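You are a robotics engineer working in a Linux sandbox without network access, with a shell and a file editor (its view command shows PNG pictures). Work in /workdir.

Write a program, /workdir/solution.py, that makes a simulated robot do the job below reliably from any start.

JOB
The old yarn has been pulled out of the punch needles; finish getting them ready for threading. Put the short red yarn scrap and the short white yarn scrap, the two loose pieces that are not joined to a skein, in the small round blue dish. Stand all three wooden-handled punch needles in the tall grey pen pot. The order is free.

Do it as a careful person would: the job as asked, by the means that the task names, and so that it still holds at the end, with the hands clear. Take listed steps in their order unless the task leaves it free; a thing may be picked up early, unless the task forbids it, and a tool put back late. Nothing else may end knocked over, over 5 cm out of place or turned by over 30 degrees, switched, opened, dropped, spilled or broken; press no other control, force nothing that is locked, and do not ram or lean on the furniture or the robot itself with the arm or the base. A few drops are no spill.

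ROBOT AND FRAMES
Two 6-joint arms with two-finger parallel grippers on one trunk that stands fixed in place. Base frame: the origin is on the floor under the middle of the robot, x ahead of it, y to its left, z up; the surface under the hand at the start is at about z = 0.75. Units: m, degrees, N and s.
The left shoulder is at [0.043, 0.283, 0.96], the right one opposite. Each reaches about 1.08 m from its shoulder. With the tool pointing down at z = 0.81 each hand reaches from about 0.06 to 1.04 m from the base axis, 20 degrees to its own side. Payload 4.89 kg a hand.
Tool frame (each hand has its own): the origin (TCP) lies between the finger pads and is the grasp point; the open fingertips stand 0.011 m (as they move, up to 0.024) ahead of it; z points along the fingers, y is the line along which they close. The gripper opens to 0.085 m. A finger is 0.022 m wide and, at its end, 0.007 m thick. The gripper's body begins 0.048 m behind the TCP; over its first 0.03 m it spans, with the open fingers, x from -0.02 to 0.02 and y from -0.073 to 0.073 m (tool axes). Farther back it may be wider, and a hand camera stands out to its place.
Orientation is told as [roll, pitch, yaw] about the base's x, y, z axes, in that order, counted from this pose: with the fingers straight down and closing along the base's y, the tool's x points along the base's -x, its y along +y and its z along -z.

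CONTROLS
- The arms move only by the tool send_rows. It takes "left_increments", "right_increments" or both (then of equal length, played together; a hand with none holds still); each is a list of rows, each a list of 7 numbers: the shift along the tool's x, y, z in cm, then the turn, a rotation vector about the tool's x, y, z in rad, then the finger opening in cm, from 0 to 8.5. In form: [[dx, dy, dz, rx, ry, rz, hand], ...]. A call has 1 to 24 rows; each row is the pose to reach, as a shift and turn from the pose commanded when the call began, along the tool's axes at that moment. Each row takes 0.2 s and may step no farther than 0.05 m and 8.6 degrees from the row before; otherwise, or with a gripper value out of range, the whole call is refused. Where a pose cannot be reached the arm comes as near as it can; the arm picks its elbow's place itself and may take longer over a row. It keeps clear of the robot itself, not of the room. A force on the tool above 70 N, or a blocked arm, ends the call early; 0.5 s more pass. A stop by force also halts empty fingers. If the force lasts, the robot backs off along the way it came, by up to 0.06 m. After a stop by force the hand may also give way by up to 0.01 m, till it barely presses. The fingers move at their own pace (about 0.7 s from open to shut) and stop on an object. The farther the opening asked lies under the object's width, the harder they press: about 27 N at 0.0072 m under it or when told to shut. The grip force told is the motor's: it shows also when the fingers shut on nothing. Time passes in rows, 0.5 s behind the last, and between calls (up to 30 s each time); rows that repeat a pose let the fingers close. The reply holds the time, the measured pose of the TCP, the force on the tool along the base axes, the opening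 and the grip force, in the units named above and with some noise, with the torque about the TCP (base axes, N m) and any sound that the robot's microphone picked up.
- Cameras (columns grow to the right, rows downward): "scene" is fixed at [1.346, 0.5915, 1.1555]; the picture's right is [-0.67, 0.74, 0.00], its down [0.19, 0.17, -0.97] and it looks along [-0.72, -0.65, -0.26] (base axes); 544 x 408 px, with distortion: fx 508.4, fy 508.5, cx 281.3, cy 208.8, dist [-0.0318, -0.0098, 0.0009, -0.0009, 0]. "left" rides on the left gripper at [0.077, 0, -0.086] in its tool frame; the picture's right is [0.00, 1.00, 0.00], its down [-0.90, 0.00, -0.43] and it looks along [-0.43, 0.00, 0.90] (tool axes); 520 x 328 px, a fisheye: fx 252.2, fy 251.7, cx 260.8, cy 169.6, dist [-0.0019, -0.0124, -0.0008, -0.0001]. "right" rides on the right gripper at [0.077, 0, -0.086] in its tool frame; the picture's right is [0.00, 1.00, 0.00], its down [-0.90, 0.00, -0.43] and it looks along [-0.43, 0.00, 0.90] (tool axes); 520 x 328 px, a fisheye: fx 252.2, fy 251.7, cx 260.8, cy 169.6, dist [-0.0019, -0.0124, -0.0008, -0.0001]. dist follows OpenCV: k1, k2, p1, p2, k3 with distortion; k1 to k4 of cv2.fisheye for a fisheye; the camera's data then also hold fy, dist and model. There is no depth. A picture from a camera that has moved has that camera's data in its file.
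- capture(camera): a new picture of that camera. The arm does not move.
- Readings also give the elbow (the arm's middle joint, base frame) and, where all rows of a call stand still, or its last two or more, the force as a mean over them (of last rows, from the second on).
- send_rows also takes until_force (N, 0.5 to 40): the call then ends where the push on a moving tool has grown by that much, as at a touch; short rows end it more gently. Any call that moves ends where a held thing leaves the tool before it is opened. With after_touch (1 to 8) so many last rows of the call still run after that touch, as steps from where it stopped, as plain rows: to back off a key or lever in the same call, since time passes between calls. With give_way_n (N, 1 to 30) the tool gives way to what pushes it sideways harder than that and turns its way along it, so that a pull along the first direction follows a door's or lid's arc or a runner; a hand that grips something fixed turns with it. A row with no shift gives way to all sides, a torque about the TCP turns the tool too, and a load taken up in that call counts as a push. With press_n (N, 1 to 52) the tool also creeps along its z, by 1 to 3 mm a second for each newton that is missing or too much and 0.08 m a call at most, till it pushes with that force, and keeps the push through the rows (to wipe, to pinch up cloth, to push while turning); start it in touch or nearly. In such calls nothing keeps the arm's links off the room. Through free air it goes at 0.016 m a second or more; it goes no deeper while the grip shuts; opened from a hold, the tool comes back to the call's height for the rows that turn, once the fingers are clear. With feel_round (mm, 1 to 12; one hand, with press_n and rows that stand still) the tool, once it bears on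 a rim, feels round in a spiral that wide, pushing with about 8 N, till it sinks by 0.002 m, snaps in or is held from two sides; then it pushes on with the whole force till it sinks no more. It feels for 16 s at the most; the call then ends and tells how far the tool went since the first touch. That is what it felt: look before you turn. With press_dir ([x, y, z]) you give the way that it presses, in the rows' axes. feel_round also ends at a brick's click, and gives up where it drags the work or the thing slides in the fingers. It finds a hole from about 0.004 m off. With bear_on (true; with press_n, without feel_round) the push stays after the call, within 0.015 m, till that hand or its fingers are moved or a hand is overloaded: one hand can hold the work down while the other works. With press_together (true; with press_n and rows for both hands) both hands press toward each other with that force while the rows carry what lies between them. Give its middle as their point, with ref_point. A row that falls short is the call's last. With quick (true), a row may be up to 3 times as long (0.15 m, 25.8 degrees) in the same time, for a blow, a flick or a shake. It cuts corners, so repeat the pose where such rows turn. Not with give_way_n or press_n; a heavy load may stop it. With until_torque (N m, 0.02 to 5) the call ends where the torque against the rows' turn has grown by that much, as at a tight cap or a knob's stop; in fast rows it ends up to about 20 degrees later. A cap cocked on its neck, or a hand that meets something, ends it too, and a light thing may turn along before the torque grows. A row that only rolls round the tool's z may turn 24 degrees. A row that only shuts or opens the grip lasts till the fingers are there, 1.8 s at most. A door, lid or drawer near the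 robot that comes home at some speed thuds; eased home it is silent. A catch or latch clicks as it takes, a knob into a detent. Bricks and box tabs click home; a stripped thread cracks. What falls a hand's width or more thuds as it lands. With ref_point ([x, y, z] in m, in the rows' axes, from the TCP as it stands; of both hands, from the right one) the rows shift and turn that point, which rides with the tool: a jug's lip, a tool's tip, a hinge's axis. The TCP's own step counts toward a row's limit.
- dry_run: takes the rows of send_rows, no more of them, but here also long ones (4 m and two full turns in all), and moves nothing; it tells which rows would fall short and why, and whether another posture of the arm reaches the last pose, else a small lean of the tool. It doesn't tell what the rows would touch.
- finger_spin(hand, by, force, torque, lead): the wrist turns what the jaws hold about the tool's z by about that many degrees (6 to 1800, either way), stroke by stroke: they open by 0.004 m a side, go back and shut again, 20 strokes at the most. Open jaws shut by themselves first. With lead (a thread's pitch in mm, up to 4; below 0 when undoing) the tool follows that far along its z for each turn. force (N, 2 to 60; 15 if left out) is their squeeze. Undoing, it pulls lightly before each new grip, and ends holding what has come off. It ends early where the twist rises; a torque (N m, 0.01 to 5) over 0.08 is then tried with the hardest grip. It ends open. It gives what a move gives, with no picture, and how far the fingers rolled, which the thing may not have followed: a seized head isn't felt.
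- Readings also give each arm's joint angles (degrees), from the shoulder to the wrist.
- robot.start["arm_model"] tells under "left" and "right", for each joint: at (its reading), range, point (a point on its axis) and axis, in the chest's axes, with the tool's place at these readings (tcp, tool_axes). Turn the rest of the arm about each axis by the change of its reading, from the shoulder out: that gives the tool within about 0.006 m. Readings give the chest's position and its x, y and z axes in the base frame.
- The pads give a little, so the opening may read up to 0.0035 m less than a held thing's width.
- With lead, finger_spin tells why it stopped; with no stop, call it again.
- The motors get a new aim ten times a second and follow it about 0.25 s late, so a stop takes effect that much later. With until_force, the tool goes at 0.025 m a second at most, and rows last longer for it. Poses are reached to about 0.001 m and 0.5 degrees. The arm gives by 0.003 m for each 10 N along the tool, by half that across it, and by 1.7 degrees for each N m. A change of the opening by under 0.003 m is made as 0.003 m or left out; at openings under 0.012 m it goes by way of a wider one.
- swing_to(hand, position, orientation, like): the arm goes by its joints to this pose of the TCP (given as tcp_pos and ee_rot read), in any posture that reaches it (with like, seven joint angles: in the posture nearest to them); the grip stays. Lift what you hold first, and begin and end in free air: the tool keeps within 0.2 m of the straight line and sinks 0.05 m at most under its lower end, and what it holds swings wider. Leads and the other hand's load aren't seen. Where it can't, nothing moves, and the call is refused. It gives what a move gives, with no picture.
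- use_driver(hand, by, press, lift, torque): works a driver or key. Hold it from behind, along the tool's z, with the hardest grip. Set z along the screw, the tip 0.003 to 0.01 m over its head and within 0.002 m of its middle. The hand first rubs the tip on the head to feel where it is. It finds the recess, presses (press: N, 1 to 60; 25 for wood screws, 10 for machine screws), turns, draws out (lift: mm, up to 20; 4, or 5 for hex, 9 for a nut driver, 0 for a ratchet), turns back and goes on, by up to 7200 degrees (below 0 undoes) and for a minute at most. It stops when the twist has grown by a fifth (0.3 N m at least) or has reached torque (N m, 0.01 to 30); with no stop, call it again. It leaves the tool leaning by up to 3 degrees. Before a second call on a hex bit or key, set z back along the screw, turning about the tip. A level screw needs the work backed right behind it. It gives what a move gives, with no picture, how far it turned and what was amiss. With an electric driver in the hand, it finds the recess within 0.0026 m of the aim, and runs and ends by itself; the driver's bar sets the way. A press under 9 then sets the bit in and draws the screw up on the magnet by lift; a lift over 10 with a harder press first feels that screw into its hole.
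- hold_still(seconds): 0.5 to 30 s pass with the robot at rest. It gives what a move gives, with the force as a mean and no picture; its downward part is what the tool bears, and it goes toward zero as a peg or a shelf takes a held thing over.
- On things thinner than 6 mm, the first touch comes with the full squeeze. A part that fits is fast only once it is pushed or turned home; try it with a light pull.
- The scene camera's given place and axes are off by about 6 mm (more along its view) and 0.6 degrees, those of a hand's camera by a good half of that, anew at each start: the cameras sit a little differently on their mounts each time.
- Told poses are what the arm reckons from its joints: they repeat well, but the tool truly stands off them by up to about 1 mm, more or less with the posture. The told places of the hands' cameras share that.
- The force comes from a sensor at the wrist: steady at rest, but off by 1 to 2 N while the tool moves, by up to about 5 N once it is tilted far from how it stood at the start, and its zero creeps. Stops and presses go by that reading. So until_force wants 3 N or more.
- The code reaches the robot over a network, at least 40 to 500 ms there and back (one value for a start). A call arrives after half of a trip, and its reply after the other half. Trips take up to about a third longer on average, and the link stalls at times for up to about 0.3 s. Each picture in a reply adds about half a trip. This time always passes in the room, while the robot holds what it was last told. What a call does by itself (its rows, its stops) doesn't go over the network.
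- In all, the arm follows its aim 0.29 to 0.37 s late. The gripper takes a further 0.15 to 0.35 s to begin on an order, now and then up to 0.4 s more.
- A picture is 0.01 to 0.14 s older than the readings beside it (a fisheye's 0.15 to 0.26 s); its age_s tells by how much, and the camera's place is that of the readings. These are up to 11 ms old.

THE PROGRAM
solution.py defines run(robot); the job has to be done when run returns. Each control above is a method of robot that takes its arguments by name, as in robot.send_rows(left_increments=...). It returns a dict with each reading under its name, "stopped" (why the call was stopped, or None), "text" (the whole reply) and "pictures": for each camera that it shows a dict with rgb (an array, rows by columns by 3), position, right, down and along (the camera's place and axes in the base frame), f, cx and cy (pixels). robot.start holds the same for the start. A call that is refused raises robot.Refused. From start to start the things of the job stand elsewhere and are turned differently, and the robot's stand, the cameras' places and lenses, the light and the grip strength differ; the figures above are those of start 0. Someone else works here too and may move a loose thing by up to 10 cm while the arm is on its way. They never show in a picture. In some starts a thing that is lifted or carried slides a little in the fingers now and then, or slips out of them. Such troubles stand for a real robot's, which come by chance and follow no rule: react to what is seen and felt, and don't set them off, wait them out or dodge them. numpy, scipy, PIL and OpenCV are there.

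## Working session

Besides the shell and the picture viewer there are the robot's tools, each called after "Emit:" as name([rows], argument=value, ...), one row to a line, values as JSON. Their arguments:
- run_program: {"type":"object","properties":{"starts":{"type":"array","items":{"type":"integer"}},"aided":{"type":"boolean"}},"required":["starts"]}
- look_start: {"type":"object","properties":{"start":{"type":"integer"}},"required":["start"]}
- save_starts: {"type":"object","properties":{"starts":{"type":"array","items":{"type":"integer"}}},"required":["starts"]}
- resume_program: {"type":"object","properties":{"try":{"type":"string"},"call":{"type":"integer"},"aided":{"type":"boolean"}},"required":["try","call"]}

Start 0 reads:
t: 0.0
left_tcp_pos: [0.5125, 0.2274, 1.1589]
left_ee_rot: [0.0, -0.1, 0.0]
left_ft_force: [0.0, 0.0, 0.0]
left_torque: [0.0, 0.0, 0.0]
left_gripper_width: 0.0853
left_finger_force: 0.1
left_joint angles: [7.3, -2.5, 0.0, 90.2, 87.7, 90.0, 7.3]
left_elbow: [0.0411, 0.415, 1.385]
right_tcp_pos: [0.5887, -0.2492, 1.1187]
right_ee_rot: [0.0, 0.0, 0.0]
right_ft_force: [0.0, 0.0, 0.0]
right_torque: [0.0, 0.0, 0.0]
right_gripper_width: 0.0853
right_finger_force: 0.0
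right_joint angles: [3.9, 6.5, 0.0, 86.7, 93.1, 90.0, 3.9]
right_elbow: [0.1072, -0.41, 1.3821]
chest position: [0.0001, 0.0001, 0.9601]
chest axes: [[1.0, 0.0, 0.0], [0.0, 1.0, 0.0], [0.0, 0.0, 1.0]]
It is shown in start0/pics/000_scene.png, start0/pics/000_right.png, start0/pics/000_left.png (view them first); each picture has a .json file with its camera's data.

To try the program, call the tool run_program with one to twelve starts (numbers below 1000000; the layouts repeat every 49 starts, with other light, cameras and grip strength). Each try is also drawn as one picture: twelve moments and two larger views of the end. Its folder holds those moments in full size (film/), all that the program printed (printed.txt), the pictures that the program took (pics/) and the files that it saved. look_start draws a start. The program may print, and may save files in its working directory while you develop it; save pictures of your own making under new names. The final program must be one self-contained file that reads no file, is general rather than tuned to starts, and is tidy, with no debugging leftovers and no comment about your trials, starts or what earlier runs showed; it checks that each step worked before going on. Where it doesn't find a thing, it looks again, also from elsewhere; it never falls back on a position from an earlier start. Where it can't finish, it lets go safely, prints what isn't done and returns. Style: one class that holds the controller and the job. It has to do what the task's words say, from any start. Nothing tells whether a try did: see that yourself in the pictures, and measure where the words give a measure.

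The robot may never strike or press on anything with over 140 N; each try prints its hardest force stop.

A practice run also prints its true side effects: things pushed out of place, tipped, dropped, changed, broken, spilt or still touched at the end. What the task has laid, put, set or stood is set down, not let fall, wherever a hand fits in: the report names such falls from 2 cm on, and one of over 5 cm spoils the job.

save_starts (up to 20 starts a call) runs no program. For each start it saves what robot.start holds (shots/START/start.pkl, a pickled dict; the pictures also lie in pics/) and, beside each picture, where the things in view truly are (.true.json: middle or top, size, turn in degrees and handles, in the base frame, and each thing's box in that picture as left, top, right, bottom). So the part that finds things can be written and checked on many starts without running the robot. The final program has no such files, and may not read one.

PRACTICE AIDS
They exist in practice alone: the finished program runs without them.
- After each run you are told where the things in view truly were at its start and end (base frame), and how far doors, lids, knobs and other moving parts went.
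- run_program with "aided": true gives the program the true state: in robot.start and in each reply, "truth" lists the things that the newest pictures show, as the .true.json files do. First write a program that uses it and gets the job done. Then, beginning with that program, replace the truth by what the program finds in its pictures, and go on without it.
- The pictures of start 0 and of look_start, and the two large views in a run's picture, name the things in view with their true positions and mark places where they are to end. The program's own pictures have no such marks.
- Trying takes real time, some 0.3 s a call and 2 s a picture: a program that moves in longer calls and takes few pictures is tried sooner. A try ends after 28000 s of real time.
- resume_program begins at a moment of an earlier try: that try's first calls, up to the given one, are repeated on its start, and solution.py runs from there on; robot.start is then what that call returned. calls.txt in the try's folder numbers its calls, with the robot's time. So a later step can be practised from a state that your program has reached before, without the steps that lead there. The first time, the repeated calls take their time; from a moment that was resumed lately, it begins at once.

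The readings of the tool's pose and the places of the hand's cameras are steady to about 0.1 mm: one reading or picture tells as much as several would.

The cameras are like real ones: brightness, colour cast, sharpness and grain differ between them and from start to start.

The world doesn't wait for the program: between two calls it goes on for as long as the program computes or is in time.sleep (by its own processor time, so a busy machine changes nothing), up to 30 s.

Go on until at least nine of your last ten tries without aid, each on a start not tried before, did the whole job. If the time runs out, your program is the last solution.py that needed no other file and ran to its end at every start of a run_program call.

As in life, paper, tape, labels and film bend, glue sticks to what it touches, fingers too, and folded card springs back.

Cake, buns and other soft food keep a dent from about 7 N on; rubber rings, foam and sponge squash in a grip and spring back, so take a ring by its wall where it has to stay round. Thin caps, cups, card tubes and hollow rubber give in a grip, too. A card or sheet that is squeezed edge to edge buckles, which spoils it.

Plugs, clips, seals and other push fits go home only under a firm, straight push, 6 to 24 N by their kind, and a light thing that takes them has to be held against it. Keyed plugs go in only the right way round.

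```bash
cd /workdir; ls -laR . | head -50; cat start0/pics/*.json; nproc; free -g; python3 -c "import cv2, scipy, numpy; print(cv2.__version__, scipy.__version__, numpy.__version__)"; pip list 2>/dev/null
```

```text
.:
total 16
drwxr-xr-x  4 agent agent 4096 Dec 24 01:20 .
drwxr-xr-x 22 root  root  4096 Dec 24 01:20 ..
drwxr-xr-x  2 agent agent 4096 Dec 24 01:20 pics
drwxr-xr-x  3 agent agent 4096 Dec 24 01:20 start0

./pics:
total 8
drwxr-xr-x 2 agent agent 4096 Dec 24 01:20 .
drwxr-xr-x 4 agent agent 4096 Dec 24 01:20 ..

./start0:
total 12
drwxr-xr-x 3 agent agent 4096 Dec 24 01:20 .
drwxr-xr-x 4 agent agent 4096 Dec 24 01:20 ..
drwxr-xr-x 2 agent agent 4096 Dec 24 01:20 pics

./start0/pics:
total 780
drwxr-xr-x 2 agent agent   4096 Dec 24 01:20 .
drwxr-xr-x 3 agent agent   4096 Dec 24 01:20 ..
-rw-r--r-- 1 agent agent    274 Jan  1  1970 000_left.json
-rw-r--r-- 1 agent agent 224394 Jan  1  1970 000_left.png
-rw-r--r-- 1 agent agent    276 Jan  1  1970 000_right.json
-rw-r--r-- 1 agent agent 235229 Jan  1  1970 000_right.png
-rw-r--r-- 1 agent agent    277 Jan  1  1970 000_scene.json
-rw-r--r-- 1 agent agent 312231 Jan  1  1970 000_scene.png
{"position": [0.4344, 0.2273, 1.2446], "right": [0.0013, 1.0, -0.0003], "down": [0.902, -0.0011, 0.4317], "along": [0.4317, -0.0009, -0.902], "f": 252.2, "cx": 260.8, "cy": 169.6, "fy": 251.7, "dist": [-0.0019, -0.0124, -0.0008, -0.0001], "model": "fisheye", "age_s": 0.243}{"position": [0.5122, -0.2506, 1.2055], "right": [0.0009, 1.0, -0.0007], "down": [0.9026, -0.0006, 0.4305], "along": [0.4305, -0.001, -0.9026], "f": 252.2, "cx": 260.8, "cy": 169.6, "fy": 251.7, "dist": [-0.0019, -0.0124, -0.0008, -0.0001], "model": "fisheye", "age_s": 0.248}{"position": [1.346, 0.5915, 1.1555], "right": [-0.6688, 0.7434, 0.0], "down": [0.1909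, 0.1718, -0.9665], "along": [-0.7185, -0.6464, -0.2569], "f": 508.4, "cx": 281.3, "cy": 208.8, "fy": 508.5, "dist": [-0.0318, -0.0098, 0.0009, -0.0009, 0], "model": "radial", "age_s": 0.028}2
               total        used        free      shared  buff/cache   available
Mem:               3           0           3           0           0           3
Swap:              0           0           0
4.12.0 1.16.1 2.3.5
```

View /workdir/start0/pics/000_scene.png

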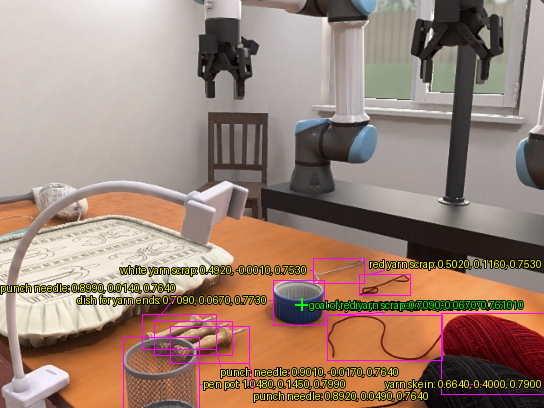

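View /workdir/start0/pics/000_right.png

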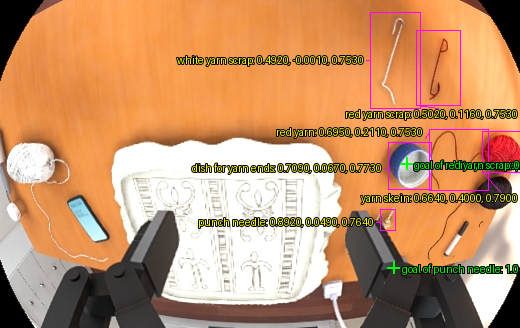

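View /workdir/start0/pics/000_left.png

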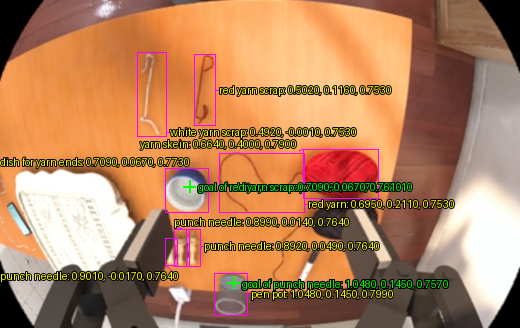

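Emit:
save_starts(starts=[0,1,2,3,4,5,6,7,8,9,10,11,12,13,14,15,16,17,18,19])

```text
shots/0: start.pkl, pics/000_scene.true.json, pics/000_right.true.json, pics/000_left.true.json
shots/1: start.pkl, pics/000_scene.true.json, pics/000_right.true.json, pics/000_left.true.json
shots/2: start.pkl, pics/000_scene.true.json, pics/000_right.true.json, pics/000_left.true.json
shots/3: start.pkl, pics/000_scene.true.json, pics/000_right.true.json, pics/000_left.true.json
shots/4: start.pkl, pics/000_scene.true.json, pics/000_right.true.json, pics/000_left.true.json
shots/5: start.pkl, pics/000_scene.true.json, pics/000_right.true.json, pics/000_left.true.json
shots/6: start.pkl, pics/000_scene.true.json, pics/000_right.true.json, pics/000_left.true.json
shots/7: start.pkl, pics/000_scene.true.json, pics/000_right.true.json, pics/000_left.true.json
shots/8: start.pkl, pics/000_scene.true.json, pics/000_right.true.json, pics/000_left.true.json
shots/9: start.pkl, pics/000_scene.true.json, pics/000_right.true.json, pics/000_left.true.json
shots/10: start.pkl, pics/000_scene.true.json, pics/000_right.true.json, pics/000_left.true.json
shots/11: start.pkl, pics/000_scene.true.json, pics/000_right.true.json, pics/000_left.true.json
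shots/12: start.pkl, pics/000_scene.true.json, pics/000_right.true.json, pics/000_left.true.json
shots/13: start.pkl, pics/000_scene.true.json, pics/000_right.true.json, pics/000_left.true.json
shots/14: start.pkl, pics/000_scene.true.json, pics/000_right.true.json, pics/000_left.true.json
shots/15: start.pkl, pics/000_scene.true.json, pics/000_right.true.json, pics/000_left.true.json
shots/16: start.pkl, pics/000_scene.true.json, pics/000_right.true.json, pics/000_left.true.json
shots/17: start.pkl, pics/000_scene.true.json, pics/000_right.true.json, pics/000_left.true.json
shots/18: start.pkl, pics/000_scene.true.json, pics/000_right.true.json, pics/000_left.true.json
shots/19: start.pkl, pics/000_scene.true.json, pics/000_right.true.json, pics/000_left.true.json
```

```bash
cd /workdir; ls -R shots/0; cat shots/0/pics/*.true.json; python3 -c "
import pickle
d=pickle.load(open('shots/0/start.pkl','rb'))
for k,v in d.items():
    if k=='pictures':
        for c,p in v.items(): print(c,{a:(b if a!='rgb' else b.shape) for a,b in p.items()})
    else: print(k,v)
"
```

```text
shots/0:
pics
start.pkl

shots/0/pics:
000_left.json
000_left.png
000_left.true.json
000_right.json
000_right.png
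000_right.true.json
000_scene.json
000_scene.png
000_scene.true.json
{"time_s": 0.0, "things": [{"name": "white yarn scrap", "centre": [0.492, -0.001, 0.753], "corners": [[0.417, 0.004, 0.755], [0.551, -0.022, 0.758], [0.588, 0.012, 0.754], [0.421, 0.016, 0.758]], "top_z": 0.76, "box": [137, 52, 166, 136]}, {"name": "dish for yarn ends", "centre": [0.709, 0.067, 0.773], "size": [0.09, 0.088, 0.046], "yaw": 134.0, "tilt": 0, "foot_top_z": [0.75, 0.796], "box": [165, 168, 208, 212]}, {"name": "red yarn scrap", "centre": [0.502, 0.116, 0.753], "corners": [[0.43, 0.124, 0.755], [0.568, 0.101, 0.751], [0.568, 0.101, 0.751], [0.435, 0.137, 0.751]], "top_z": 0.759, "box": [194, 54, 215, 125]}, {"name": "punch needle", "centre": [0.901, -0.017, 0.764], "size": [0.132, 0.03, 0.03], "yaw": 171.0, "tilt": 162, "foot_top_z": [0.743, 0.785], "box": [165, 238, 177, 265]}, {"name": "pen pot", "centre": [1.048, 0.145, 0.799], "size": [0.08, 0.08, 0.098], "yaw": 12.0, "tilt": 0, "foot_top_z": [0.75, 0.848], "box": [214, 273, 247, 315]}, {"name": "punch needle", "centre": [0.899, 0.014, 0.764], "size": [0.136, 0.03, 0.03], "yaw": 168.0, "tilt": 18, "foot_top_z": [0.743, 0.785], "box": [174, 229, 189, 266]}, {"name": "punch needle", "centre": [0.892, 0.049, 0.764], "size": [0.139, 0.03, 0.03], "yaw": 170.0, "tilt": 162, "foot_top_z": [0.743, 0.785], "box": [186, 229, 200, 266]}, {"name": "yarn skein", "centre": [0.664, 0.4, 0.79], "size": [0.167, 0.09, 0.079], "yaw": 90.0, "tilt": 0, "foot_top_z": [0.75, 0.829], "box": [303, 149, 378, 198]}, {"name": "red yarn", "centre": [0.695, 0.211, 0.753], "corners": [[0.634, 0.18, 0.751], [0.691, 0.139, 0.751], [0.786, 0.2, 0.751], [0.665, 0.317, 0.787]], "top_z": 0.787, "box": [219, 153, 304, 212]}]}{"time_s": 0.0, "things": [{"name": "white yarn scrap",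 "centre": [0.492, -0.001, 0.753], "corners": [[0.417, 0.004, 0.755], [0.551, -0.022, 0.758], [0.588, 0.012, 0.754], [0.421, 0.016, 0.758]], "top_z": 0.76, "box": [370, 12, 420, 108]}, {"name": "dish for yarn ends", "centre": [0.709, 0.067, 0.773], "size": [0.09, 0.088, 0.046], "yaw": 134.0, "tilt": 0, "foot_top_z": [0.75, 0.796], "box": [388, 142, 431, 189]}, {"name": "red yarn scrap", "centre": [0.502, 0.116, 0.753], "corners": [[0.43, 0.124, 0.755], [0.568, 0.101, 0.751], [0.568, 0.101, 0.751], [0.435, 0.137, 0.751]], "top_z": 0.759, "box": [416, 30, 460, 105]}, {"name": "punch needle", "centre": [0.901, -0.017, 0.764], "size": [0.132, 0.03, 0.03], "yaw": 171.0, "tilt": 162, "foot_top_z": [0.743, 0.785]}, {"name": "pen pot", "centre": [1.048, 0.145, 0.799], "size": [0.08, 0.08, 0.098], "yaw": 12.0, "tilt": 0, "foot_top_z": [0.75, 0.848]}, {"name": "punch needle", "centre": [0.899, 0.014, 0.764], "size": [0.136, 0.03, 0.03], "yaw": 168.0, "tilt": 18, "foot_top_z": [0.743, 0.785]}, {"name": "punch needle", "centre": [0.892, 0.049, 0.764], "size": [0.139, 0.03, 0.03], "yaw": 170.0, "tilt": 162, "foot_top_z": [0.743, 0.785], "box": [380, 209, 395, 230]}, {"name": "yarn skein", "centre": [0.664, 0.4, 0.79], "size": [0.167, 0.09, 0.079], "yaw": 90.0, "tilt": 0, "foot_top_z": [0.75, 0.829], "box": [482, 131, 521, 172]}, {"name": "red yarn", "centre": [0.695, 0.211, 0.753], "corners": [[0.634, 0.18, 0.751], [0.691, 0.139, 0.751], [0.786, 0.2, 0.751], [0.665, 0.317, 0.787]], "top_z": 0.787, "box": [429, 129, 488, 190]}]}{"time_s": 0.0, "things": [{"name": "white yarn scrap", "centre": [0.492, -0.001, 0.753], "corners": [[0.417, 0.004, 0.755], [0.551, -0.022, 0.758], [0.588, 0.012, 0.754], [0.421, 0.016, 0.758]], "top_z": 0.76, "box": [313, 258, 364, 283]}, {"name": "dish for yarn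 ends", "centre": [0.709, 0.067, 0.773], "size": [0.09, 0.088, 0.046], "yaw": 134.0, "tilt": 0, "foot_top_z": [0.75, 0.796], "box": [273, 280, 324, 325]}, {"name": "red yarn scrap", "centre": [0.502, 0.116, 0.753], "corners": [[0.43, 0.124, 0.755], [0.568, 0.101, 0.751], [0.568, 0.101, 0.751], [0.435, 0.137, 0.751]], "top_z": 0.759, "box": [359, 274, 410, 295]}, {"name": "punch needle", "centre": [0.901, -0.017, 0.764], "size": [0.132, 0.03, 0.03], "yaw": 171.0, "tilt": 162, "foot_top_z": [0.743, 0.785], "box": [142, 314, 216, 349]}, {"name": "pen pot", "centre": [1.048, 0.145, 0.799], "size": [0.08, 0.08, 0.098], "yaw": 12.0, "tilt": 0, "foot_top_z": [0.75, 0.848], "box": [123, 337, 199, 423]}, {"name": "punch needle", "centre": [0.899, 0.014, 0.764], "size": [0.136, 0.03, 0.03], "yaw": 168.0, "tilt": 18, "foot_top_z": [0.743, 0.785], "box": [154, 321, 232, 355]}, {"name": "punch needle", "centre": [0.892, 0.049, 0.764], "size": [0.139, 0.03, 0.03], "yaw": 170.0, "tilt": 162, "foot_top_z": [0.743, 0.785], "box": [170, 326, 249, 363]}, {"name": "yarn skein", "centre": [0.664, 0.4, 0.79], "size": [0.167, 0.09, 0.079], "yaw": 90.0, "tilt": 0, "foot_top_z": [0.75, 0.829], "box": [441, 313, 564, 394]}, {"name": "red yarn", "centre": [0.695, 0.211, 0.753], "corners": [[0.634, 0.18, 0.751], [0.691, 0.139, 0.751], [0.786, 0.2, 0.751], [0.665, 0.317, 0.787]], "top_z": 0.787, "box": [327, 315, 442, 360]}]}stopped None
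text t: 0.0
left_tcp_pos: [0.5125, 0.2274, 1.1589]
left_ee_rot: [0.0, -0.1, 0.0]
left_ft_force: [0.0, 0.0, 0.0]
left_torque: [0.0, 0.0, 0.0]
left_gripper_width: 0.0853
left_finger_force: 0.1
left_joint angles: [7.3, -2.5, 0.0, 90.2, 87.7, 90.0, 7.3]
left_elbow: [0.0411, 0.415, 1.385]
right_tcp_pos: [0.5887, -0.2492, 1.1187]
right_ee_rot: [0.0, 0.0, 0.0]
right_ft_force: [0.0, 0.0, 0.0]
right_torque: [0.0, 0.0, 0.0]
right_gripper_width: 0.0853
right_finger_force: 0.0
right_joint angles: [3.9, 6.5, 0.0, 86.7, 93.1, 90.0, 3.9]
right_elbow: [0.1072, -0.41, 1.3821]
chest position: [0.0001, 0.0001, 0.9601]
chest axes: [[1.0, 0.0, 0.0], [0.0, 1.0, 0.0], [0.0, 0.0, 1.0]]
t 0.0
left_tcp_pos [0.5125, 0.2274, 1.1589]
left_ee_rot [0.0, -0.1, 0.0]
left_ft_force [0.0, 0.0, 0.0]
left_torque [0.0, 0.0, 0.0]
left_gripper_width 0.0853
left_finger_force 0.1
left_joint angles [7.3, -2.5, 0.0, 90.2, 87.7, 90.0, 7.3]
left_elbow [0.0411, 0.415, 1.385]
right_tcp_pos [0.5887, -0.2492, 1.1187]
right_ee_rot [0.0, 0.0, 0.0]
right_ft_force [0.0, 0.0, 0.0]
right_torque [0.0, 0.0, 0.0]
right_gripper_width 0.0853
right_finger_force 0.0
right_joint angles [3.9, 6.5, 0.0, 86.7, 93.1, 90.0, 3.9]
right_elbow [0.1072, -0.41, 1.3821]
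chest position [0.0001, 0.0001, 0.9601]
chest axes [[1.0, 0.0, 0.0], [0.0, 1.0, 0.0], [0.0, 0.0, 1.0]]
scene {'position': array([1.346 , 0.5915, 1.1555]), 'right': array([-0.6688,  0.7434,  0.    ]), 'down': array([ 0.1909,  0.1718, -0.9665]), 'along': array([-0.7185, -0.6464, -0.2569]), 'f': 508.4, 'cx': 281.3, 'cy': 208.8, 'fy': 508.5, 'dist': array([-0.0318, -0.0098,  0.0009, -0.0009,  0.    ]), 'model': 'radial', 'age_s': 0.028, 'rgb': (408, 544, 3)}
right {'position': array([ 0.5122, -0.2506,  1.2055]), 'right': array([ 9.e-04,  1.e+00, -7.e-04]), 'down': array([ 9.026e-01, -6.000e-04,  4.305e-01]), 'along': array([ 0.4305, -0.001 , -0.9026]), 'f': 252.2, 'cx': 260.8, 'cy': 169.6, 'fy': 251.7, 'dist': array([-0.0019, -0.0124, -0.0008, -0.0001]), 'model': 'fisheye', 'age_s': 0.248, 'rgb': (328, 520, 3)}
left {'position': array([0.4344, 0.2273, 1.2446]), 'right': array([ 1.3e-03,  1.0e+00, -3.0e-04]), 'down': array([ 0.902 , -0.0011,  0.4317]), 'along': array([ 4.317e-01, -9.000e-04, -9.020e-01]), 'f': 252.2, 'cx': 260.8, 'cy': 169.6, 'fy': 251.7, 'dist': array([-0.0019, -0.0124, -0.0008, -0.0001]), 'model': 'fisheye', 'age_s': 0.243, 'rgb': (328, 520, 3)}
arm_model {'left': {'at': [7.28, -2.52, 0.0, 90.16, 87.7, 90.04, 7.25], 'range': [[-170.0, 170.0], [-95.0, 112.0], [0.0, 0.0], [2.0, 164.0], [-66.0, 273.0], [-170.0, 170.0], [-175.0, 175.0]], 'point': [[0.06, 0.42, 0.0], [0.0425, 0.2831, 0.0], [0.0425, 0.2831, 0.0], [0.0406, 0.4154, 0.4246], [0.4291, 0.3658, 0.4407], [0.413, 0.2398, 0.4407], [0.5123, 0.2272, 0.3408]], 'axis': [[0.0, 0.0, -1.0], [0.1266, 0.9919, 0.0], [0.0, 0.0, 0.0], [0.1266, 0.9919, 0.0], [-0.1266, -0.9919, 0.0], [0.9919, -0.1266, 0.001], [-0.0011, -0.0005, 1.0]], 'slides': [False, False, False, False, False, False, False], 'tcp': [0.5125, 0.2273,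 0.1988], 'tool_axes': [[-1.0, 0.0004, -0.0011], [0.0004, 1.0, 0.0005], [0.0011, 0.0005, -1.0]]}, 'right': {'at': [3.93, 6.46, 0.0, 86.68, 93.12, 90.0, 3.93], 'range': [[-170.0, 170.0], [-95.0, 112.0], [0.0, 0.0], [2.0, 164.0], [-66.0, 273.0], [-170.0, 170.0], [-175.0, 175.0]], 'point': [[0.06, -0.42, 0.0], [0.0505, -0.2823, 0.0], [0.0505, -0.2823, 0.0], [0.1072, -0.4097, 0.4223], [0.4977, -0.3829, 0.4008], [0.489, -0.2562, 0.4008], [0.5888, -0.2494, 0.3008]], 'axis': [[0.0, 0.0, 1.0], [-0.0685, 0.9976, 0.0], [0.0, 0.0, 0.0], [-0.0685, 0.9976, 0.0], [0.0685, -0.9976, 0.0], [-0.9976, -0.0685, 0.0003], [-0.0003, 0.0001, -1.0]], 'slides': [False, False, False, False, False, False, False], 'tcp': [0.5887, -0.2494, 0.1587], 'tool_axes': [[-1.0, 0.0, 0.0003], [0.0, 1.0, 0.0001], [-0.0003, 0.0001, -1.0]]}}
```

Emit:
save_starts(starts=[20,21,22,23,24,25,26,27,28,29])

```text
shots/20: start.pkl, pics/000_scene.true.json, pics/000_right.true.json, pics/000_left.true.json
shots/21: start.pkl, pics/000_scene.true.json, pics/000_right.true.json, pics/000_left.true.json
shots/22: start.pkl, pics/000_scene.true.json, pics/000_right.true.json, pics/000_left.true.json
shots/23: start.pkl, pics/000_scene.true.json, pics/000_right.true.json, pics/000_left.true.json
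shots/24: start.pkl, pics/000_scene.true.json, pics/000_right.true.json, pics/000_left.true.json
shots/25: start.pkl, pics/000_scene.true.json, pics/000_right.true.json, pics/000_left.true.json
shots/26: start.pkl, pics/000_scene.true.json, pics/000_right.true.json, pics/000_left.true.json
shots/27: start.pkl, pics/000_scene.true.json, pics/000_right.true.json, pics/000_left.true.json
shots/28: start.pkl, pics/000_scene.true.json, pics/000_right.true.json, pics/000_left.true.json
shots/29: start.pkl, pics/000_scene.true.json, pics/000_right.true.json, pics/000_left.true.json
```

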